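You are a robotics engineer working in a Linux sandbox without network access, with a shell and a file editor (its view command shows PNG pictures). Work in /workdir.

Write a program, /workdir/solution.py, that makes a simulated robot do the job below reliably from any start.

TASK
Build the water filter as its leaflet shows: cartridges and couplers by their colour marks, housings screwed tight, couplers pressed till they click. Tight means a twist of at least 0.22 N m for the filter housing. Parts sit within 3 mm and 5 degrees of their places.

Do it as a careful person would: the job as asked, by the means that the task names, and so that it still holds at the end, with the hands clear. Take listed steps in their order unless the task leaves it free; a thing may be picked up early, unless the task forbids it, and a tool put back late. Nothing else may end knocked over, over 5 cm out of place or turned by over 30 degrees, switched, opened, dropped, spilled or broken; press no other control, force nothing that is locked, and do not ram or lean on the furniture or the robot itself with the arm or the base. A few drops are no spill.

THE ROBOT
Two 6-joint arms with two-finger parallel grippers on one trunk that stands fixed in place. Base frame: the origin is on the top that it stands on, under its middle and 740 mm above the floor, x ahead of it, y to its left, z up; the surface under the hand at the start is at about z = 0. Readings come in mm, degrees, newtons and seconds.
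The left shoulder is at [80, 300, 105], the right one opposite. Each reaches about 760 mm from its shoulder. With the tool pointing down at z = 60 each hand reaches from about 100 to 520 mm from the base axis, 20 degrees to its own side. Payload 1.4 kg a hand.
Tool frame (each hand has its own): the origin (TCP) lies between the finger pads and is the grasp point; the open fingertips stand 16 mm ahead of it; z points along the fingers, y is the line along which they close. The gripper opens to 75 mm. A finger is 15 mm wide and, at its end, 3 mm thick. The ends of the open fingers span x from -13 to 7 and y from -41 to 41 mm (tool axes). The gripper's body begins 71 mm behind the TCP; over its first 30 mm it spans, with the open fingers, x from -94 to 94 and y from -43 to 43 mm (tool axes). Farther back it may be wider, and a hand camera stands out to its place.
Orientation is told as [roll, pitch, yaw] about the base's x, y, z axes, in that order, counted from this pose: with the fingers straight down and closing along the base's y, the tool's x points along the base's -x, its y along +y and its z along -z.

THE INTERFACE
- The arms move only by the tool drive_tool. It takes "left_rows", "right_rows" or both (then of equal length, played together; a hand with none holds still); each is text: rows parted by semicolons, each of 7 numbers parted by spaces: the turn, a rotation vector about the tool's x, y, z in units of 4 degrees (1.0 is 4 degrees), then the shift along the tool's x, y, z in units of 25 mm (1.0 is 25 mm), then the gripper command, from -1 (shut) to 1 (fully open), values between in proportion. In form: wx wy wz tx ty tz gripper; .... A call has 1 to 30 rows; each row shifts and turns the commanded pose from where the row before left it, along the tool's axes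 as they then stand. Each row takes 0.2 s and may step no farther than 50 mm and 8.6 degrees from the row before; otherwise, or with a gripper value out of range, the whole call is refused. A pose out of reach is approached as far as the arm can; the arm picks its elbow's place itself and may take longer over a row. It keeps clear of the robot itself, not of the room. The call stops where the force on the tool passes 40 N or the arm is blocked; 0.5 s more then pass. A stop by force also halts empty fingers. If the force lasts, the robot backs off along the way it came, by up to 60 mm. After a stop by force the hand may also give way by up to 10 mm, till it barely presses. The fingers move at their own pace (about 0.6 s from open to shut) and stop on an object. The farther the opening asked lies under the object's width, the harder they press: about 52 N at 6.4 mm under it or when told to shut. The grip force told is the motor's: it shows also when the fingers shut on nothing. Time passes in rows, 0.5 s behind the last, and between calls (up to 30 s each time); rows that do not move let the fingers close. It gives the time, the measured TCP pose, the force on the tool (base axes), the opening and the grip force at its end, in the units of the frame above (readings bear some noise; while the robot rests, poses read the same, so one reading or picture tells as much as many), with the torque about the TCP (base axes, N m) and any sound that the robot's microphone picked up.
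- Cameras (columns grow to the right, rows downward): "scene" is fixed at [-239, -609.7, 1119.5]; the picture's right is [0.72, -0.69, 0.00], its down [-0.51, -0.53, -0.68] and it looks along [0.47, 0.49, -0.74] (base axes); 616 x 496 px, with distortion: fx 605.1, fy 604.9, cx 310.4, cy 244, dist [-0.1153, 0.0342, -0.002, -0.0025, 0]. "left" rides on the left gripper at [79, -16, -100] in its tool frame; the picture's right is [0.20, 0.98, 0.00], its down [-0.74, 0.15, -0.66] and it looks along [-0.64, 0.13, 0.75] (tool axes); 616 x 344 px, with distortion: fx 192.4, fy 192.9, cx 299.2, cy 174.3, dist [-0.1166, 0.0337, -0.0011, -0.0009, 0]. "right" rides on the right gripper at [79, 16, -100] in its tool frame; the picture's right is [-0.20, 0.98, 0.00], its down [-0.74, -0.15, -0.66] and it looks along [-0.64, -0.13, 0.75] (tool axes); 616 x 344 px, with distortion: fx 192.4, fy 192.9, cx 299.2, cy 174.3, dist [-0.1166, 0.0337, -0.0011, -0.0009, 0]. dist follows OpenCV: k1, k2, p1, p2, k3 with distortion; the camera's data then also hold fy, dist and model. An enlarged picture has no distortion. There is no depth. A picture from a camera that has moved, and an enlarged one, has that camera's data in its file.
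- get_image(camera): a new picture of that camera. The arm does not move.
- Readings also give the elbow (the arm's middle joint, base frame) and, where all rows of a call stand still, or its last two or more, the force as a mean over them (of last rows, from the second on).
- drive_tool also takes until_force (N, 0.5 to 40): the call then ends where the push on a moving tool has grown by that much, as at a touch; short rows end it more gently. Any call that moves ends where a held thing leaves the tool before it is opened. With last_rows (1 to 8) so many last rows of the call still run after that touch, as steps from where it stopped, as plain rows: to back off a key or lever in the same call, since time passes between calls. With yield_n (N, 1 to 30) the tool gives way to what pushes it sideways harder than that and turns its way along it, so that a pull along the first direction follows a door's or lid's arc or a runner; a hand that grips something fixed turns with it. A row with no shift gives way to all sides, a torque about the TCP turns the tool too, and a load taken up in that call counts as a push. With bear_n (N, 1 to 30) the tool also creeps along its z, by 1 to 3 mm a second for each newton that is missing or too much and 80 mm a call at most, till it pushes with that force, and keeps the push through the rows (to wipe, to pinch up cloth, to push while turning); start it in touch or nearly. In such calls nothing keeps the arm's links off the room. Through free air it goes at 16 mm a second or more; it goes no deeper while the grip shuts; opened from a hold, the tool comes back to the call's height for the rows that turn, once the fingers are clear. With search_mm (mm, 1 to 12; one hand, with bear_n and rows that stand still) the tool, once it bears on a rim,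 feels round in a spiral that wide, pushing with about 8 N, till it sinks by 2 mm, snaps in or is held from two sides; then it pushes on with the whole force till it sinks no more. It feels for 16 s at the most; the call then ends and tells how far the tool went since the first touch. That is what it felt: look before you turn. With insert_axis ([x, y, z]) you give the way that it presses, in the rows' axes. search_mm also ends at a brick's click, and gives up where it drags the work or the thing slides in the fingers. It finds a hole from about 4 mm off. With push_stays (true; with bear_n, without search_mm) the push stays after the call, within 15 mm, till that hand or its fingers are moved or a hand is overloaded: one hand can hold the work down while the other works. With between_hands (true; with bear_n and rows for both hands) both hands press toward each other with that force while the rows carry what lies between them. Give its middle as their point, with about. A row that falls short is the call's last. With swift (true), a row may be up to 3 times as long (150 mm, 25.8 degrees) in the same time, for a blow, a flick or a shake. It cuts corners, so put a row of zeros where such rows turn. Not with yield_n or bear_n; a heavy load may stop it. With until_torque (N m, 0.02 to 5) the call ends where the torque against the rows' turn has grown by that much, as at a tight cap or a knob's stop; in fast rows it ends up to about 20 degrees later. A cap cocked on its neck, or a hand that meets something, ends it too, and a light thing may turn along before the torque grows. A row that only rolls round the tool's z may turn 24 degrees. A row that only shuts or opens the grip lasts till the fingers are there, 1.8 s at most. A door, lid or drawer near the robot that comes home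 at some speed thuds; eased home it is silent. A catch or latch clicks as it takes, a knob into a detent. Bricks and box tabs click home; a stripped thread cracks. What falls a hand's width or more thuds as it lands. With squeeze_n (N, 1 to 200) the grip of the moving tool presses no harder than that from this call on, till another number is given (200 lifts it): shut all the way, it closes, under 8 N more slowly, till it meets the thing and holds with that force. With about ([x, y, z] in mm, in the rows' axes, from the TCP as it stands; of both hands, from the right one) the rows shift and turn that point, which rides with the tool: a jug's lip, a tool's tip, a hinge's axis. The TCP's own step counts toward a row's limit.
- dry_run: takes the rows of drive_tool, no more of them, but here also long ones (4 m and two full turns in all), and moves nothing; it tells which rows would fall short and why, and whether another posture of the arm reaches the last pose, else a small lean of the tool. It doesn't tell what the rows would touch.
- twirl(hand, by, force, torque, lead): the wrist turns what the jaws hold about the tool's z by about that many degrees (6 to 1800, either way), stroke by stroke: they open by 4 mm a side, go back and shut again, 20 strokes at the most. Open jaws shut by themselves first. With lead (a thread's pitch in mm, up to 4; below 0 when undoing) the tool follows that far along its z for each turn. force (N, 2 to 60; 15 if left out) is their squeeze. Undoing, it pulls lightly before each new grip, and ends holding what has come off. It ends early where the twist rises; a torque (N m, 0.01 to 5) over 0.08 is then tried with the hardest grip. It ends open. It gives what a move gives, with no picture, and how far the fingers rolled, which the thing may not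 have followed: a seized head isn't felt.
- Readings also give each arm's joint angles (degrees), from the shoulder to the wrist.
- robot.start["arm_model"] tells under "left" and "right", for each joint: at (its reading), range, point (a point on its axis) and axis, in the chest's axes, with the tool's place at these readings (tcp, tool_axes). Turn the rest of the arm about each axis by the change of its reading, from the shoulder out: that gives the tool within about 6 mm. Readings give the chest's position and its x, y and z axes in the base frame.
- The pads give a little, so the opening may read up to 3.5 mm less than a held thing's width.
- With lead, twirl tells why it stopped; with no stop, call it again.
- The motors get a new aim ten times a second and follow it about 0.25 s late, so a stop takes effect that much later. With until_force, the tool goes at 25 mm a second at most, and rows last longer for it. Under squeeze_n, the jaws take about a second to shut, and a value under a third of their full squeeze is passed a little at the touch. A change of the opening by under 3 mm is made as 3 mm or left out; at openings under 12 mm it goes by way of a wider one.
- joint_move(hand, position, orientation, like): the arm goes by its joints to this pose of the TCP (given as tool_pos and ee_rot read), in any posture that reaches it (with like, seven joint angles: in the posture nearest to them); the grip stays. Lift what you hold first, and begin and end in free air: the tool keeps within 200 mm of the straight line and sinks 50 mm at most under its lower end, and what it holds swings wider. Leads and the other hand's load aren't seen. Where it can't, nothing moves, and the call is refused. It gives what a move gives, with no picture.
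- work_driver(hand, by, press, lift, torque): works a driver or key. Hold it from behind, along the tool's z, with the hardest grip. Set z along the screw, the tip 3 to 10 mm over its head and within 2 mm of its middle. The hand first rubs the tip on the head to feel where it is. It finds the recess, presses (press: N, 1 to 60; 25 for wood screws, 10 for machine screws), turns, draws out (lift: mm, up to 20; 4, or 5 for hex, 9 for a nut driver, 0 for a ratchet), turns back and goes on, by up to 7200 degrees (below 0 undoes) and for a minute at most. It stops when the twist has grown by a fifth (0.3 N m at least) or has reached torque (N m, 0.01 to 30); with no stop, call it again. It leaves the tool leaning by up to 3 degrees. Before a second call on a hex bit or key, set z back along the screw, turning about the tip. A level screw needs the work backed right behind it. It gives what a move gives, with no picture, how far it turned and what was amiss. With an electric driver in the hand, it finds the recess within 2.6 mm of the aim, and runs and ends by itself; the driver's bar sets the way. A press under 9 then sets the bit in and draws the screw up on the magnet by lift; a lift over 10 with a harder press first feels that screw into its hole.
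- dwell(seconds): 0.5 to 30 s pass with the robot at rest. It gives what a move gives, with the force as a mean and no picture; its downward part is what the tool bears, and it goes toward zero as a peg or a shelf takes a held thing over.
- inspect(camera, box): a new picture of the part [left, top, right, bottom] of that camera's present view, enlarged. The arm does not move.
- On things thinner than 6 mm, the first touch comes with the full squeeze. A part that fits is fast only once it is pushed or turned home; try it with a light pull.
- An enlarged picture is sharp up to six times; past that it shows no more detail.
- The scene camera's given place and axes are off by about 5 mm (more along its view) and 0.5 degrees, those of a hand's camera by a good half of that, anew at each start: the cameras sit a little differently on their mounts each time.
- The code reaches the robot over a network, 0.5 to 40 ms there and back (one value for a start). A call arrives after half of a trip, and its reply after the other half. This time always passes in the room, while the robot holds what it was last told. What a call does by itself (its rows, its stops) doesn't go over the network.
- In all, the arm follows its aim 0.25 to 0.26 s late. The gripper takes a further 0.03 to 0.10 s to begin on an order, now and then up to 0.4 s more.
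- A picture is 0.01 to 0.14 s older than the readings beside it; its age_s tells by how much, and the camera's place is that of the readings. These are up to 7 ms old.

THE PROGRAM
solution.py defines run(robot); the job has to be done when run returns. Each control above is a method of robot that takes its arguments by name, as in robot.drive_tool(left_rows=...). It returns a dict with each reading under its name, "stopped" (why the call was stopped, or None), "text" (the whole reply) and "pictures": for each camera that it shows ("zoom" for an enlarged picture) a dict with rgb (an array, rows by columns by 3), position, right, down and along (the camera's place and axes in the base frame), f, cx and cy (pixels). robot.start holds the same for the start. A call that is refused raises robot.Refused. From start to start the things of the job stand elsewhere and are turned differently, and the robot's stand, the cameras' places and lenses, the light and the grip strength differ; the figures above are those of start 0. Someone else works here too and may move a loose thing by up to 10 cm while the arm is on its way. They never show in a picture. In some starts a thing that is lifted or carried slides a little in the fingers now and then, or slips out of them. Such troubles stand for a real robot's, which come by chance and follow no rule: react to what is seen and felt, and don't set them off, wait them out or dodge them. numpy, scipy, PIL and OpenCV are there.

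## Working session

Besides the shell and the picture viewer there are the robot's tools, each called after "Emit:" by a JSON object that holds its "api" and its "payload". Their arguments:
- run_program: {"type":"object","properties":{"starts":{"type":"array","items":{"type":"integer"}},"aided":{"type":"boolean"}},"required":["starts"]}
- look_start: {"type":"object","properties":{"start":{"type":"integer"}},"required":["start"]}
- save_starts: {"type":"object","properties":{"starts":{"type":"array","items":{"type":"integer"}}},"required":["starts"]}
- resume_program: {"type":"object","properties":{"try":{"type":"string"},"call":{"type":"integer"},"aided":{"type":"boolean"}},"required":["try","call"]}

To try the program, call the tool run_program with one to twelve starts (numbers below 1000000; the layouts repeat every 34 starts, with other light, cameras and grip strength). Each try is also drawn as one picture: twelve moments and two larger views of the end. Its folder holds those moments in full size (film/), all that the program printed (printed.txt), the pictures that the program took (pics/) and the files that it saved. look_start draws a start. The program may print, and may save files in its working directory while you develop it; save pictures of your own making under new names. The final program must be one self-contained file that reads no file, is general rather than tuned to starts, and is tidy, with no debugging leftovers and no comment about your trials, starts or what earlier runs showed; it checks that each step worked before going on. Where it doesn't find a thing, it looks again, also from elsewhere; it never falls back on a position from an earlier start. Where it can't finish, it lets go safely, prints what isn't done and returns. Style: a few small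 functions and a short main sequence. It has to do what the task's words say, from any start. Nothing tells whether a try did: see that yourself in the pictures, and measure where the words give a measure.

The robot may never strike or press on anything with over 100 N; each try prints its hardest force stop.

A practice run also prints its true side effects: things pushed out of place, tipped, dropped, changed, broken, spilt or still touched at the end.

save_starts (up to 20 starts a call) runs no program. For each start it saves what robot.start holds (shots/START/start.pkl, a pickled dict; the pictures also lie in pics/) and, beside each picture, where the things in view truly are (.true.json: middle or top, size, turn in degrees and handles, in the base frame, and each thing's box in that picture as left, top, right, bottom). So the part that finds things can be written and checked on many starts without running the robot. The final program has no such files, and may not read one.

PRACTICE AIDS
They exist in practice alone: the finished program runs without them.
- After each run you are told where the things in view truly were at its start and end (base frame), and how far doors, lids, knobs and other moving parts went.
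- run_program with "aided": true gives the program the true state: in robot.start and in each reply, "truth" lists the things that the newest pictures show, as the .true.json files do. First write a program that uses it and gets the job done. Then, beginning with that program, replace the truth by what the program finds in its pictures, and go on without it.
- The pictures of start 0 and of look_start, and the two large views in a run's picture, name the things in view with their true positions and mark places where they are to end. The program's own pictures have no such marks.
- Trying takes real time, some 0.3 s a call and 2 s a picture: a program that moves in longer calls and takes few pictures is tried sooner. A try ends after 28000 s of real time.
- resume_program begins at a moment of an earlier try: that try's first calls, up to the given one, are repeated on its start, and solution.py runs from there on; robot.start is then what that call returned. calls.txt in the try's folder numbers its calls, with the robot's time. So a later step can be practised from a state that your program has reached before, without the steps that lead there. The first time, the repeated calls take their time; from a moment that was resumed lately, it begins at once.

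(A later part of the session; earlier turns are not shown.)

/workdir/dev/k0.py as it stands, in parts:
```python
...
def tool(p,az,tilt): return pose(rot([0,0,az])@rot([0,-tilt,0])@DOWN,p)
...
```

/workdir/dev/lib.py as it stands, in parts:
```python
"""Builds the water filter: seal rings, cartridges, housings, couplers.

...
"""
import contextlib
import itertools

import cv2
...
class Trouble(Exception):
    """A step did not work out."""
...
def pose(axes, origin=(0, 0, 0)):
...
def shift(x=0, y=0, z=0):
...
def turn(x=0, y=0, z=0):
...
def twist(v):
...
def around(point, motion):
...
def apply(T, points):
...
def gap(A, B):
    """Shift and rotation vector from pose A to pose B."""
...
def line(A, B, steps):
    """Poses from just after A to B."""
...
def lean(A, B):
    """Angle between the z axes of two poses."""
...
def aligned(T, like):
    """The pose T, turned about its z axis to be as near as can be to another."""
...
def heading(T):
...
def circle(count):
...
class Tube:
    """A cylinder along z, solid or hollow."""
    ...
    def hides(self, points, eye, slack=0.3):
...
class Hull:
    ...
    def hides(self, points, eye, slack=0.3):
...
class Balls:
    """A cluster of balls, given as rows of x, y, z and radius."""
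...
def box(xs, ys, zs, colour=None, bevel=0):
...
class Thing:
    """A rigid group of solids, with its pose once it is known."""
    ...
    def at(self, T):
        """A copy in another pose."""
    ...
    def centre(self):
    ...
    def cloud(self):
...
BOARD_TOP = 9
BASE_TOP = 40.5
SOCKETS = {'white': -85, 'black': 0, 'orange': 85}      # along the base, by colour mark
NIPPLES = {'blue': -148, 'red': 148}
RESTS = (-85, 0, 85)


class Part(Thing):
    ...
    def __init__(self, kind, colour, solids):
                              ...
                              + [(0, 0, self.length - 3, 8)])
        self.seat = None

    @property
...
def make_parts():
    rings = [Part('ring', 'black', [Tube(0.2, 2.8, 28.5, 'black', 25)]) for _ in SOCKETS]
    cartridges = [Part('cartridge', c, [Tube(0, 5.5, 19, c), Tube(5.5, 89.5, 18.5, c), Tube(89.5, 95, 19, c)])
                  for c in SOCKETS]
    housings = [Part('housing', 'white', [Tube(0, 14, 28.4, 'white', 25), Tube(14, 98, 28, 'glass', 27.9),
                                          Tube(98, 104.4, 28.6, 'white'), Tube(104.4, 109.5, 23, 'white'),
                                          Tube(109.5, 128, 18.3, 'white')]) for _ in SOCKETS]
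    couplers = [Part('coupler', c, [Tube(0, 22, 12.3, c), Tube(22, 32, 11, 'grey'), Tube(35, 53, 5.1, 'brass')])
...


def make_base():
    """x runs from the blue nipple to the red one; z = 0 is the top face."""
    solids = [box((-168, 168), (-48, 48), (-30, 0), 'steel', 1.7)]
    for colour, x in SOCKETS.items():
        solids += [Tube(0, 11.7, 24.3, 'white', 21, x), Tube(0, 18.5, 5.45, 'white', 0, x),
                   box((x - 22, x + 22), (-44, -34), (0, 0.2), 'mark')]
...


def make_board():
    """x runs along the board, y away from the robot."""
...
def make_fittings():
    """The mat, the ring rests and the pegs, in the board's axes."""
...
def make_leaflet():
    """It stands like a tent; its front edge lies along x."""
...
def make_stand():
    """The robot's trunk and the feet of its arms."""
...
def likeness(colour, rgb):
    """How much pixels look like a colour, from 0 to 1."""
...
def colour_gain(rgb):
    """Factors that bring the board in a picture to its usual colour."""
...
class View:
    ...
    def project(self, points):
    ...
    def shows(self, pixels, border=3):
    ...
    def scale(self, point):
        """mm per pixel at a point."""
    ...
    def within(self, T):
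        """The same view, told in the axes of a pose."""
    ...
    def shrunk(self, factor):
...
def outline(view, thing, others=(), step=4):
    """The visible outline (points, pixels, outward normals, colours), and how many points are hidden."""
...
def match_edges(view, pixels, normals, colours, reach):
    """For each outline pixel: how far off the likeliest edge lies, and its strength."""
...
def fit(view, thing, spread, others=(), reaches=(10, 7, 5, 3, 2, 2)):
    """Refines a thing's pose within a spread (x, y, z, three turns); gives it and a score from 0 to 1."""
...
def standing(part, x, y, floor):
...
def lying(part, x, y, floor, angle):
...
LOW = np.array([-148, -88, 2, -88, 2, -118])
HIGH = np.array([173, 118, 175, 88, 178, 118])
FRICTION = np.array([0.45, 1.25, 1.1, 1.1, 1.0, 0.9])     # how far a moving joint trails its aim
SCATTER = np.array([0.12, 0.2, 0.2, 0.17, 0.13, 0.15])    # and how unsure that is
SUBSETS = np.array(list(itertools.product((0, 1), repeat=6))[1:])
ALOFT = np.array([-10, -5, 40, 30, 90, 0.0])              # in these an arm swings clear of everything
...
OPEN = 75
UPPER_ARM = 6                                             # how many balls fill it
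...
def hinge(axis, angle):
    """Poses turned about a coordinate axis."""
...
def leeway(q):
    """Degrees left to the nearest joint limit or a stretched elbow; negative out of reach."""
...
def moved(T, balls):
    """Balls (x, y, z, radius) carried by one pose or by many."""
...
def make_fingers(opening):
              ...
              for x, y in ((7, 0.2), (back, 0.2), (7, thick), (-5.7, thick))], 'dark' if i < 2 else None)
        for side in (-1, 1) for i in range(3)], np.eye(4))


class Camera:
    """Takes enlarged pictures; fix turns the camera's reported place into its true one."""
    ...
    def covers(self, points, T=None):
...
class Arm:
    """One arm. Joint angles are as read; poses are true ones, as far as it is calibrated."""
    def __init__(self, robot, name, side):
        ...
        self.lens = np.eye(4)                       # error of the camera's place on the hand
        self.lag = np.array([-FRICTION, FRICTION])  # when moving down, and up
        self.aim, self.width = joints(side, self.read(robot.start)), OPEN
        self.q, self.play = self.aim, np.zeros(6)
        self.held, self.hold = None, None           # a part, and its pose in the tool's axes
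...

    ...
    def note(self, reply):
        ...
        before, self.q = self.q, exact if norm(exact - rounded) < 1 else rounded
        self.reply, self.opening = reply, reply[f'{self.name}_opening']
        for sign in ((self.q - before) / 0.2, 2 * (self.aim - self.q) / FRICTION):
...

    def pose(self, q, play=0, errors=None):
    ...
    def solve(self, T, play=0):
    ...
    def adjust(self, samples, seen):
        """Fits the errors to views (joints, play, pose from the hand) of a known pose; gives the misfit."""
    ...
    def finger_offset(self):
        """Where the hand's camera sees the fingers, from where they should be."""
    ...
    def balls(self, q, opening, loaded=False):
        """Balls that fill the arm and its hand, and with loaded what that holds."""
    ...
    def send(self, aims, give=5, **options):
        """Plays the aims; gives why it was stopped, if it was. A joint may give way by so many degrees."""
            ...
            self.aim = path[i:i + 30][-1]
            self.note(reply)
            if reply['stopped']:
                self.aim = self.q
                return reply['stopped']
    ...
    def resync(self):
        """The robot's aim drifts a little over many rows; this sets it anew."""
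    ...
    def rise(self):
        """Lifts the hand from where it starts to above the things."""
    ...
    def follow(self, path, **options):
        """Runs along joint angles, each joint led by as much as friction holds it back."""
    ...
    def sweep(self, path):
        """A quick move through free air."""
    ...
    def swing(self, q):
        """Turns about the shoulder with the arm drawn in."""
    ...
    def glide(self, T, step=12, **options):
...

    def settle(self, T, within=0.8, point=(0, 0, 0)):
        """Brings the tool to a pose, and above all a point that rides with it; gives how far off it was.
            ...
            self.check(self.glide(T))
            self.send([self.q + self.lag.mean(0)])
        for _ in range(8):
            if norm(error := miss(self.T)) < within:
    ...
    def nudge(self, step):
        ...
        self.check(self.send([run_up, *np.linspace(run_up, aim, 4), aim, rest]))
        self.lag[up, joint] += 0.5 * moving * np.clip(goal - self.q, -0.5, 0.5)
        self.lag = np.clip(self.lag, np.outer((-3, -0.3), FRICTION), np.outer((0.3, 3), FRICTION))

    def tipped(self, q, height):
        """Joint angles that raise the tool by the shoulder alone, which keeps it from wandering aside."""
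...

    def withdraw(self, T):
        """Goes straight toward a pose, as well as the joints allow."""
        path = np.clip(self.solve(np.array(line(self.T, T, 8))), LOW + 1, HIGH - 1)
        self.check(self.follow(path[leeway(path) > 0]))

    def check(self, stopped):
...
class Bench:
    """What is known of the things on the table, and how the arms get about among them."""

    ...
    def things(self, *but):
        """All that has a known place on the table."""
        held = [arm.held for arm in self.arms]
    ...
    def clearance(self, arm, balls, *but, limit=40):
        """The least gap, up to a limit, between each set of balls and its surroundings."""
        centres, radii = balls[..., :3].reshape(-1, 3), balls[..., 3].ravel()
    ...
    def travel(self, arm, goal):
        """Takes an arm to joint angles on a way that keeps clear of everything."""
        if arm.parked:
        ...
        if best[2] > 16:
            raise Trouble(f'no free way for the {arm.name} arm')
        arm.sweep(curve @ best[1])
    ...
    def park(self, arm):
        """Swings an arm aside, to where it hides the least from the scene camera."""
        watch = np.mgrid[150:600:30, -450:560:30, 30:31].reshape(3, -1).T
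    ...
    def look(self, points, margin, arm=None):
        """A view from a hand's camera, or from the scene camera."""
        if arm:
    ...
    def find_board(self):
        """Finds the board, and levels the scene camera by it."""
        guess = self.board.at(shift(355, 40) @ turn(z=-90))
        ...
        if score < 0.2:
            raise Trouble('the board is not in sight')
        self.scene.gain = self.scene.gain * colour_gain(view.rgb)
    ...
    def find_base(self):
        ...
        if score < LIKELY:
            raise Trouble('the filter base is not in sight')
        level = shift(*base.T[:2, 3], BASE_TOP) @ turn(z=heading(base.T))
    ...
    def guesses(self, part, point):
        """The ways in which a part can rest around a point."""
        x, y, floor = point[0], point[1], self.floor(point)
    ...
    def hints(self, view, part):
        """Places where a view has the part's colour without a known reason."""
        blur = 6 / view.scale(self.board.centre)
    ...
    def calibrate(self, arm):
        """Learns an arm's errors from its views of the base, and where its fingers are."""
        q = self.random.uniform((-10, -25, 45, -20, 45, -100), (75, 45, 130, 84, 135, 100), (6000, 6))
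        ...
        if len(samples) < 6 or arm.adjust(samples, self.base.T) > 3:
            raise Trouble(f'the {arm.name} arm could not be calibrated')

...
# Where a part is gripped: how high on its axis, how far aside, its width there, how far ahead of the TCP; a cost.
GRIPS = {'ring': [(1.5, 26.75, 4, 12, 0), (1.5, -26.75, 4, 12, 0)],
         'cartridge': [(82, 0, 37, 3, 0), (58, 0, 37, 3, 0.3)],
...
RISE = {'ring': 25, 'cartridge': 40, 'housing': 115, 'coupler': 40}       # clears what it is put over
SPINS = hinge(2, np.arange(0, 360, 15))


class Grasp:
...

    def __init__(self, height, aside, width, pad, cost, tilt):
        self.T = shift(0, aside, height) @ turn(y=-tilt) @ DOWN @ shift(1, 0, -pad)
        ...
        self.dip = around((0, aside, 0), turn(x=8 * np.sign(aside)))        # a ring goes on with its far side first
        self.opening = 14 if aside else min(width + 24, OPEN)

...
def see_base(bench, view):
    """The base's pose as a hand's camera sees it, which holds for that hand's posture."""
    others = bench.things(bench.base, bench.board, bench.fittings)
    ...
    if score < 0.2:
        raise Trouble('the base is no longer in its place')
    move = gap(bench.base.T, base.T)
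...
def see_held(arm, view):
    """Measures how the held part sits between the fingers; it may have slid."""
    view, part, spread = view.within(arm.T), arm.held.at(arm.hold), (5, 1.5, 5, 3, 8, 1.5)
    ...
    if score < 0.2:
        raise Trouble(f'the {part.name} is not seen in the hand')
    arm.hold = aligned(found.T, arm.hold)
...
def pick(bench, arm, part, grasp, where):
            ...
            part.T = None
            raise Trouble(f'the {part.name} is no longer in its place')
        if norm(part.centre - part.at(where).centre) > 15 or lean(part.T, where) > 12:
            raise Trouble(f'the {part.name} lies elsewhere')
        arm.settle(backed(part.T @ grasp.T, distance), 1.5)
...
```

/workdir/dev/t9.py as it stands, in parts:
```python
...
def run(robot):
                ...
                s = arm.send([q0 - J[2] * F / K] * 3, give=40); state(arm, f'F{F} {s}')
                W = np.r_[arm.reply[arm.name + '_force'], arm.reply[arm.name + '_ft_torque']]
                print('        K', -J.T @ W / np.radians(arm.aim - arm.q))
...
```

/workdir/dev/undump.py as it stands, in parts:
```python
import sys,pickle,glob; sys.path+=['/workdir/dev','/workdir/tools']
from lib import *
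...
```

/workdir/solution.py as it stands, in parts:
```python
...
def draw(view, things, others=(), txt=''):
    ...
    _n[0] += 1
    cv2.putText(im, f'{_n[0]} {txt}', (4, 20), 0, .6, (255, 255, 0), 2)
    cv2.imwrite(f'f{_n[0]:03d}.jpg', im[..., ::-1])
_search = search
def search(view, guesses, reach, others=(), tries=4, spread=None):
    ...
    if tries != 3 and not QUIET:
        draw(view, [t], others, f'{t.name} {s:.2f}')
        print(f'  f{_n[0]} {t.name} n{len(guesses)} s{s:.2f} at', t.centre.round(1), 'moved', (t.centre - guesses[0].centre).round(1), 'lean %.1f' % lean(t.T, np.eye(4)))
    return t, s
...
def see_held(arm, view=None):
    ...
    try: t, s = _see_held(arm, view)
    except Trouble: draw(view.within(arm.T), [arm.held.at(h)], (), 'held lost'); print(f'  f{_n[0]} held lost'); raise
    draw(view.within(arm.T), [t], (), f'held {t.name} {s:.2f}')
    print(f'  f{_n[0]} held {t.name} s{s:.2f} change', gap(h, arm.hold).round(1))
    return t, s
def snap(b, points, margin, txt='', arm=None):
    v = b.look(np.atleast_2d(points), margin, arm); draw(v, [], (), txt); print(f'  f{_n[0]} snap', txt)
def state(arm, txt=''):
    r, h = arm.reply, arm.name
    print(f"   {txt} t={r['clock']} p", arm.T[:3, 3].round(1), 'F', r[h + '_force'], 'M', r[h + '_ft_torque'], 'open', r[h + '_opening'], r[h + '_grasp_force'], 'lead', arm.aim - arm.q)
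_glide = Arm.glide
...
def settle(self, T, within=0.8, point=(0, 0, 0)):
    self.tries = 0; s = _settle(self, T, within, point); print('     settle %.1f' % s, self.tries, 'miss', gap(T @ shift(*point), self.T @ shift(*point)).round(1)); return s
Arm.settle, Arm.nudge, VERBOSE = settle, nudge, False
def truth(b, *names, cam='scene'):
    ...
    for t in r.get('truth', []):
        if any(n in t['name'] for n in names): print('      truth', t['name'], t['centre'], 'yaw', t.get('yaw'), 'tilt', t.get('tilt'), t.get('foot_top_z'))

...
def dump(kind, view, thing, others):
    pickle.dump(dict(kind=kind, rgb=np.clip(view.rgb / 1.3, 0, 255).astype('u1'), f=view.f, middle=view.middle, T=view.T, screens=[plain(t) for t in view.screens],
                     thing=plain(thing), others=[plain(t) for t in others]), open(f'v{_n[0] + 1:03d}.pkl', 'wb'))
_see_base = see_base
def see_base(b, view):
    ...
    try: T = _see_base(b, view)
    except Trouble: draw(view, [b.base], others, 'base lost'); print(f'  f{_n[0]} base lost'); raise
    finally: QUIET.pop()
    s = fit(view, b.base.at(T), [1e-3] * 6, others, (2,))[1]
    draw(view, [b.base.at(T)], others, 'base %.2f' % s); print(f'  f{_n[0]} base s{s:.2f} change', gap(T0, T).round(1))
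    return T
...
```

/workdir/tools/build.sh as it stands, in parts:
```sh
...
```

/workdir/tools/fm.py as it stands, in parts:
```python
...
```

```bash
cd /workdir; cat runs/042_start3/log.txt | grep -v "^left_\|^right_\|^chest" | cut -c1-260; n=$(ls runs/042_start3/f*.jpg | wc -l); python tools/fm.py 042_3:1-$n 4,0.6
```

```text
PRESS blue coupler left 15 75.0 0.9670933632691865 0.6132871254458357
  f1 blue coupler n1 s0.50 at [394.2 160.2  74.3] moved [-1.5  1.  -2.9] lean 1.0
  f2 blue coupler n25 s0.18 at [401.2 175.7  21.3] moved [  7.   15.5 -14.2] lean 88.1
     settle 13.9 1 miss [ 1.1  0.3 -1.8  0.3  0.3 -0. ]
  f3 blue coupler n1 s0.54 at [394.5 159.4  75.3] moved [ 0.3 -0.7  1. ] lean 0.9
  f4 blue coupler n25 s0.15 at [429.5 152.1  37. ] moved [35.1 -7.3  1.5] lean 0.0
     settle 6.3 1 miss [-0.5 -0.3 -2.7  0.8  0.9  0.1]
   grip t=1101.6 p [391.8 159.7 103.9] F [-0.8, 0.3, 0.3] M [0.03, 0.04, 0.0] open 10.9 50.7 lead [ 0.08 -0.31  0.14 -0.7   0.08 -0.19]
  f5 snap grip
per N [ 0.    0.26  0.19  0.07  0.01 -0.  ]
   F6 None t=1103.8 p [391.  160.2 100.2] F [-2.7, 1.5, 4.5] M [-0.06, -0.1, 0.01] open 10.9 51.7 lead [-0.05  1.04  1.28  0.19 -0.14  0.03]
        K [-178.86   94.56   23.15 -173.52   19.47   31.98]
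   F9 None t=1104.9 p [391.  160.3 100.1] F [-2.2, 0.3, 6.5] M [0.12, -0.1, 0.02] open 10.9 51.5 lead [ 0.    1.83  1.82  0.43 -0.    0.08]
        K [-2013.5     74.72    38.28   -52.62   784.51     0.75]
   F12 None t=1106.0 p [390.7 160.1  99.8] F [-3.3, 2.0, 8.5] M [0.06, -0.16, 0.0] open 10.9 51.7 lead [-0.08  2.53  2.44  0.55 -0.08  0.09]
        K [-190.9    71.66   32.84  -70.99  153.51   43.58]
   F15 None t=1107.2 p [390.5 159.8  99.6] F [-1.0, 0.6, 12.2] M [0.0, -0.18, 0.0] open 10.9 52.1 lead [-0.18  3.33  2.94  0.81 -0.16  0.09]
        K [-28.12  78.93  60.29   2.76  29.36  14.89]
   ! left 1108.3 aim-q [-0.03  4.02  3.52  1.   -0.03  0.13] left joints allow a turn about the tool's z of: [120.0, -120.0]
   F18 None t=1108.3 p [390.7 160.4  99.1] F [0.7, -0.8, 17.1] M [-0.07, -0.15, 0.01] open 10.9 50.9 lead [-0.03  4.02  3.52  1.   -0.03  0.13]
        K [ 294.75   91.1    80.03   34.3  -236.06  -20.85]
   ! left 1109.4 aim-q [-0.02  4.72  4.05  1.02 -0.1   0.13] left joints allow a turn about the tool's z of: [120.0, -120.0] | heard: snap
   F21 None t=1109.4 p [389.9 161.1  98.5] F [-1.3, 2.0, 18.2] M [-0.27, -0.46, 0.02] open 10.7 51.1 lead [-0.02  4.72  4.05  1.02 -0.1   0.13]
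        K [-1835.94    86.24    68.39    15.75    75.35     6.74]
   ! left 1110.5 aim-q [-0.03  5.47  4.6   1.19 -0.08  0.11] left joints allow a turn about the tool's z of: [120.0, -120.0]
   F24 None t=1110.5 p [389.6 161.1  98.1] F [-1.6, 0.6, 22.4] M [-0.25, -0.41, -0.02] open 10.7 50.8 lead [-0.03  5.47  4.6   1.19 -0.08  0.11]
        K [ 17.21  89.98  74.08  16.09 -88.06  -3.91]
   ! left 1111.7 aim-q [-0.05  6.19  4.88  1.34 -0.15  0.09] left joints allow a turn about the tool's z of: [120.0, -120.0]
   F27 None t=1111.7 p [388.2 161.8  96.5] F [-0.3, -0.1, 23.8] M [-0.25, -0.34, -0.02] open 10.7 50.8 lead [-0.05  6.19  4.88  1.34 -0.15  0.09]
        K [ 84.86  83.72  77.89  27.28 -66.23 -18.56]
   ! left 1112.8 aim-q [ 0.01  6.53  5.39  1.55 -0.01  0.14] left joints allow a turn about the tool's z of: [120.0, -120.0]
   F30 None t=1112.8 p [387.9 162.   93.5] F [1.9, -1.7, 25.8] M [-0.26, -0.31, 0.01] open 10.7 50.8 lead [ 0.01  6.53  5.39  1.55 -0.01  0.14]
        K [-1722.83    85.82    82.96    47.04 -2094.54   -43.45]
   ! left 1113.9 aim-q [-0.01  7.26  5.85  1.82 -0.09  0.11] left joints allow a turn about the tool's z of: [120.0, -120.0]
   F33 None t=1113.9 p [387.7 162.2  92.6] F [2.9, -2.6, 29.5] M [-0.28, -0.33, 0.01] open 10.7 51.1 lead [-0.01  7.26  5.85  1.82 -0.09  0.11]
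        K [2013.04   88.16   89.49   51.8  -253.72  -71.67]
   ! left 1115.1 aim-q [-0.01  7.97  6.49  1.93  0.03  0.11] left joints allow a turn about the tool's z of: [120.0, -120.0]
   F36 None t=1115.1 p [387.5 162.   92.5] F [0.5, -0.6, 30.4] M [-0.54, -0.44, 0.01] open 10.9 50.6 lead [-0.01  7.97  6.49  1.93  0.03  0.11]
        K [971.6   83.82  77.75  33.86 716.69 -66.92]
   ! left 1116.2 aim-q [-0.    8.79  6.95  2.2   0.06  0.11] left joints allow a turn about the tool's z of: [120.0, -120.0]
   F39 None t=1116.2 p [387.3 162.1  92.3] F [4.1, -0.2, 36.1] M [-0.56, -0.55, 0.04] open 10.9 51.1 lead [-0.    8.79  6.95  2.2   0.06  0.11]
        K [-17540.2      90.36     92.75     54.47    139.87    -53.19]
clock: 1116.2
left joints allow a turn about the tool's z of: [120.0, -120.0]
      truth filter base [404.0, 10.0, 38.0] yaw -90.0 tilt 0 [11.0, 65.0]
      truth inlet coupler [404.0, 158.0, 72.0] yaw -160.0 tilt 0 [45.0, 98.0]
      truth outlet coupler [404.0, -138.0, 73.0] yaw 158.0 tilt 0 [46.0, 99.0]
PRESS red coupler right 30 180.0 1.8260477517525238 0.41034176922808097
  f6 red coupler n1 s0.48 at [ 395.8 -136.6   75.3] moved [-1.   0.3 -1.5] lean 1.5
  f7 red coupler n25 s0.00 at [ 396.1 -136.4   36. ] moved [0.3 0.1 0.5] lean 0.0
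     settle 16.0 1 miss [ 0.3 -0.3 -0.6  0.4  0.1 -0. ]
  f8 red coupler n1 s0.48 at [ 396.4 -139.1   74.5] moved [ 0.5 -2.6 -0.8] lean 1.3
  f9 red coupler n25 s0.00 at [402.7 -93.2  35.6] moved [ 6.3 45.9  0.1] lean 0.1
     settle 7.2 1 miss [-0.3 -0.9 -1.6  0.8  0.4 -0.5]
   grip t=1157.0 p [ 397.4 -144.8  100. ] F [-0.4, -0.5, 0.5] M [0.05, -0.06, 0.01] open 10.9 51.4 lead [ 0.09  0.13  0.12 -0.36  0.21 -0.1 ]
  f10 snap grip
per N [ 0.    0.25  0.2   0.14  0.25 -0.01]
   F6 None t=1159.2 p [ 396.6 -145.    99.6] F [-0.8, 0.5, 5.0] M [-0.04, 0.07, -0.06] open 10.9 51.3 lead [-0.03  1.43  0.95  0.92  1.27 -0.12]
        K [494.03  67.18  68.52  -6.5   14.43  60.18]
   F9 None t=1160.3 p [ 396.3 -144.8   99.1] F [1.9, 1.0, 8.2] M [0.01, 0.1, 0.03] open 10.9 50.8 lead [-0.16  2.19  1.47  1.39  1.81 -0.24]
        K [ 22.92  74.03 106.26  25.1   14.23 -11.94]
   F12 None t=1161.4 p [ 396.1 -145.4   98.6] F [1.8, 0.7, 11.1] M [0.0, 0.09, -0.04] open 10.9 51.6 lead [-0.11  2.89  2.04  1.69  2.53 -0.13]
        K [-51.1   76.35  97.47  21.62  11.64   5.17]
   F15 None t=1162.6 p [ 395.9 -145.4   97.9] F [2.4, 0.4, 14.7] M [0.04, 0.13, 0.03] open 10.9 50.8 lead [-0.16  3.66  2.49  2.23  3.19 -0.19]
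        K [-80.79  80.01 105.19  20.88  11.75 -16.01]
   ! right 1163.7 aim-q [-0.1   4.36  3.06  2.63  3.97 -0.2 ] right joints allow a turn about the tool's z of: [190.0, -40.0]
   F18 None t=1163.7 p [ 395.9 -145.7   97.6] F [3.1, 1.2, 18.0] M [-0.02, 0.07, -0.04] open 10.9 51.7 lead [-0.1   4.36  3.06  2.63  3.97 -0.2 ]
        K [-76.64  83.04 107.64  25.03  11.47 -13.8 ]
   ! right 1164.8 aim-q [-0.02  5.14  3.39  3.04  4.71 -0.12] right joints allow a turn about the tool's z of: [200.0, -40.0]
   F21 None t=1164.8 p [ 395.  -146.6   96.4] F [2.9, 0.8, 20.2] M [-0.02, 0.1, -0.02] open 10.9 51.5 lead [-0.02  5.14  3.39  3.04  4.71 -0.12]
        K [-603.44   78.86  105.42   20.67   10.4   -18.6 ]
   ! right 1166.0 aim-q [-0.15  5.76  3.74  3.54  5.46 -0.29] right joints allow a turn about the tool's z of: [200.0, -40.0] | heard: snap
   F24 None t=1166.0 p [ 393.8 -146.1   94.4] F [0.4, -0.2, 21.0] M [0.17, 0.27, 0.04] open 10.9 51.0 lead [-0.15  5.76  3.74  3.54  5.46 -0.29]
        K [-38.39  71.81  86.62   6.03  11.77  20.73]
   ! right 1167.1 aim-q [-0.02  6.47  4.24  3.87  6.19 -0.26] right joints allow a turn about the tool's z of: [200.0, -40.0]
   F27 None t=1167.1 p [ 393.5 -147.2   93.7] F [0.2, 0.2, 24.1] M [0.13, 0.22, -0.06] open 10.9 51.7 lead [-0.02  6.47  4.24  3.87  6.19 -0.26]
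        K [-121.19   73.92   88.18    6.89   11.69   38.72]
   ! right 1168.2 aim-q [ 0.05  6.72  4.64  4.33  6.97 -0.27] right joints allow a turn about the tool's z of: [200.0, -40.0]
   F30 None t=1168.2 p [ 392.8 -147.8   89.7] F [-1.2, 1.3, 25.1] M [0.13, 0.09, -0.04] open 10.9 50.8 lead [ 0.05  6.72  4.64  4.33  6.97 -0.27]
        K [-657.23   75.11   82.31    4.99   12.53   33.52]
   ! right 1169.3 aim-q [ 0.02  7.38  5.31  4.63  7.66 -0.26] right joints allow a turn about the tool's z of: [200.0, -40.0]
   F33 None t=1169.3 p [ 392.7 -147.9   89.4] F [1.4, 1.7, 27.6] M [0.06, 0.18, -0.04] open 10.9 50.4 lead [ 0.02  7.38  5.31  4.63  7.66 -0.26]
        K [-935.96   74.67   85.45   11.75   11.25   20.5 ]
   ! right 1170.5 aim-q [ 0.04  8.1   5.93  4.98  8.45 -0.31] right joints allow a turn about the tool's z of: [200.0, -40.0]
   F36 None t=1170.5 p [ 392.6 -147.9   89.3] F [2.4, 0.5, 31.0] M [0.29, 0.39, 0.05] open 10.9 50.6 lead [ 0.04  8.1   5.93  4.98  8.45 -0.31]
        K [237.94  75.65  85.8   11.95  11.57  14.07]
   ! right 1171.6 aim-q [-0.06  8.87  6.41  5.51  9.1  -0.42] right joints allow a turn about the tool's z of: [200.0, -40.0]
   F39 None t=1171.6 p [ 392.3 -147.7   88.8] F [-2.2, 0.2, 31.7] M [0.18, 0.11, 0.03] open 10.9 51.0 lead [-0.06  8.87  6.41  5.51  9.1  -0.42]
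        K [407.72  71.84  72.69   2.32  11.14  21.14]
clock: 1171.6
right joints allow a turn about the tool's z of: [200.0, -40.0]
      truth filter base [404.0, 10.0, 38.0] yaw -90.0 tilt 0 [11.0, 65.0]
      truth inlet coupler [404.0, 158.0, 72.0] yaw -160.0 tilt 0 [45.0, 98.0]
      truth outlet coupler [404.0, -138.0, 72.0] yaw 159.0 tilt 0 [45.0, 98.0]
      truth filter base [404.0, 10.0, 38.0] yaw -90.0 tilt 0 [11.0, 65.0]
      truth inlet coupler [404.0, 158.0, 72.0] yaw -160.0 tilt 0 [45.0, 98.0]
      truth outlet coupler [404.0, -138.0, 72.0] yaw 159.0 tilt 0 [45.0, 98.0]
```

View /workdir/pics/a.jpg

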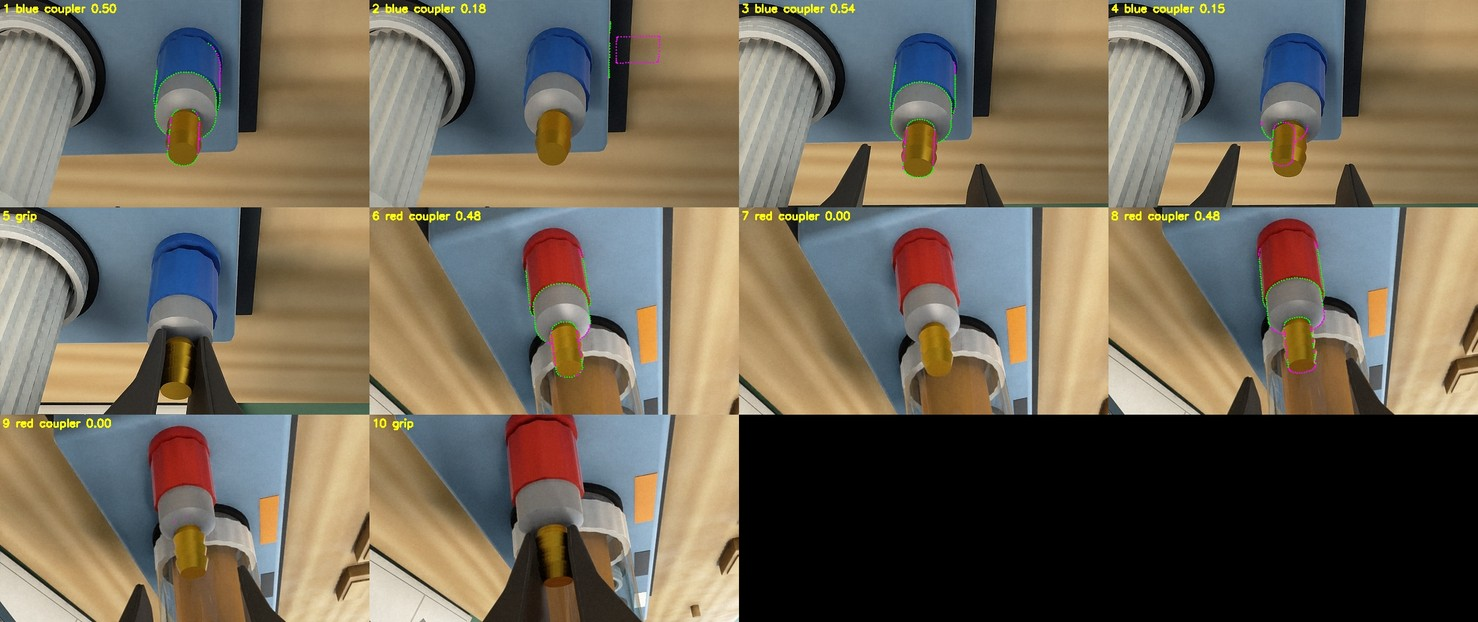

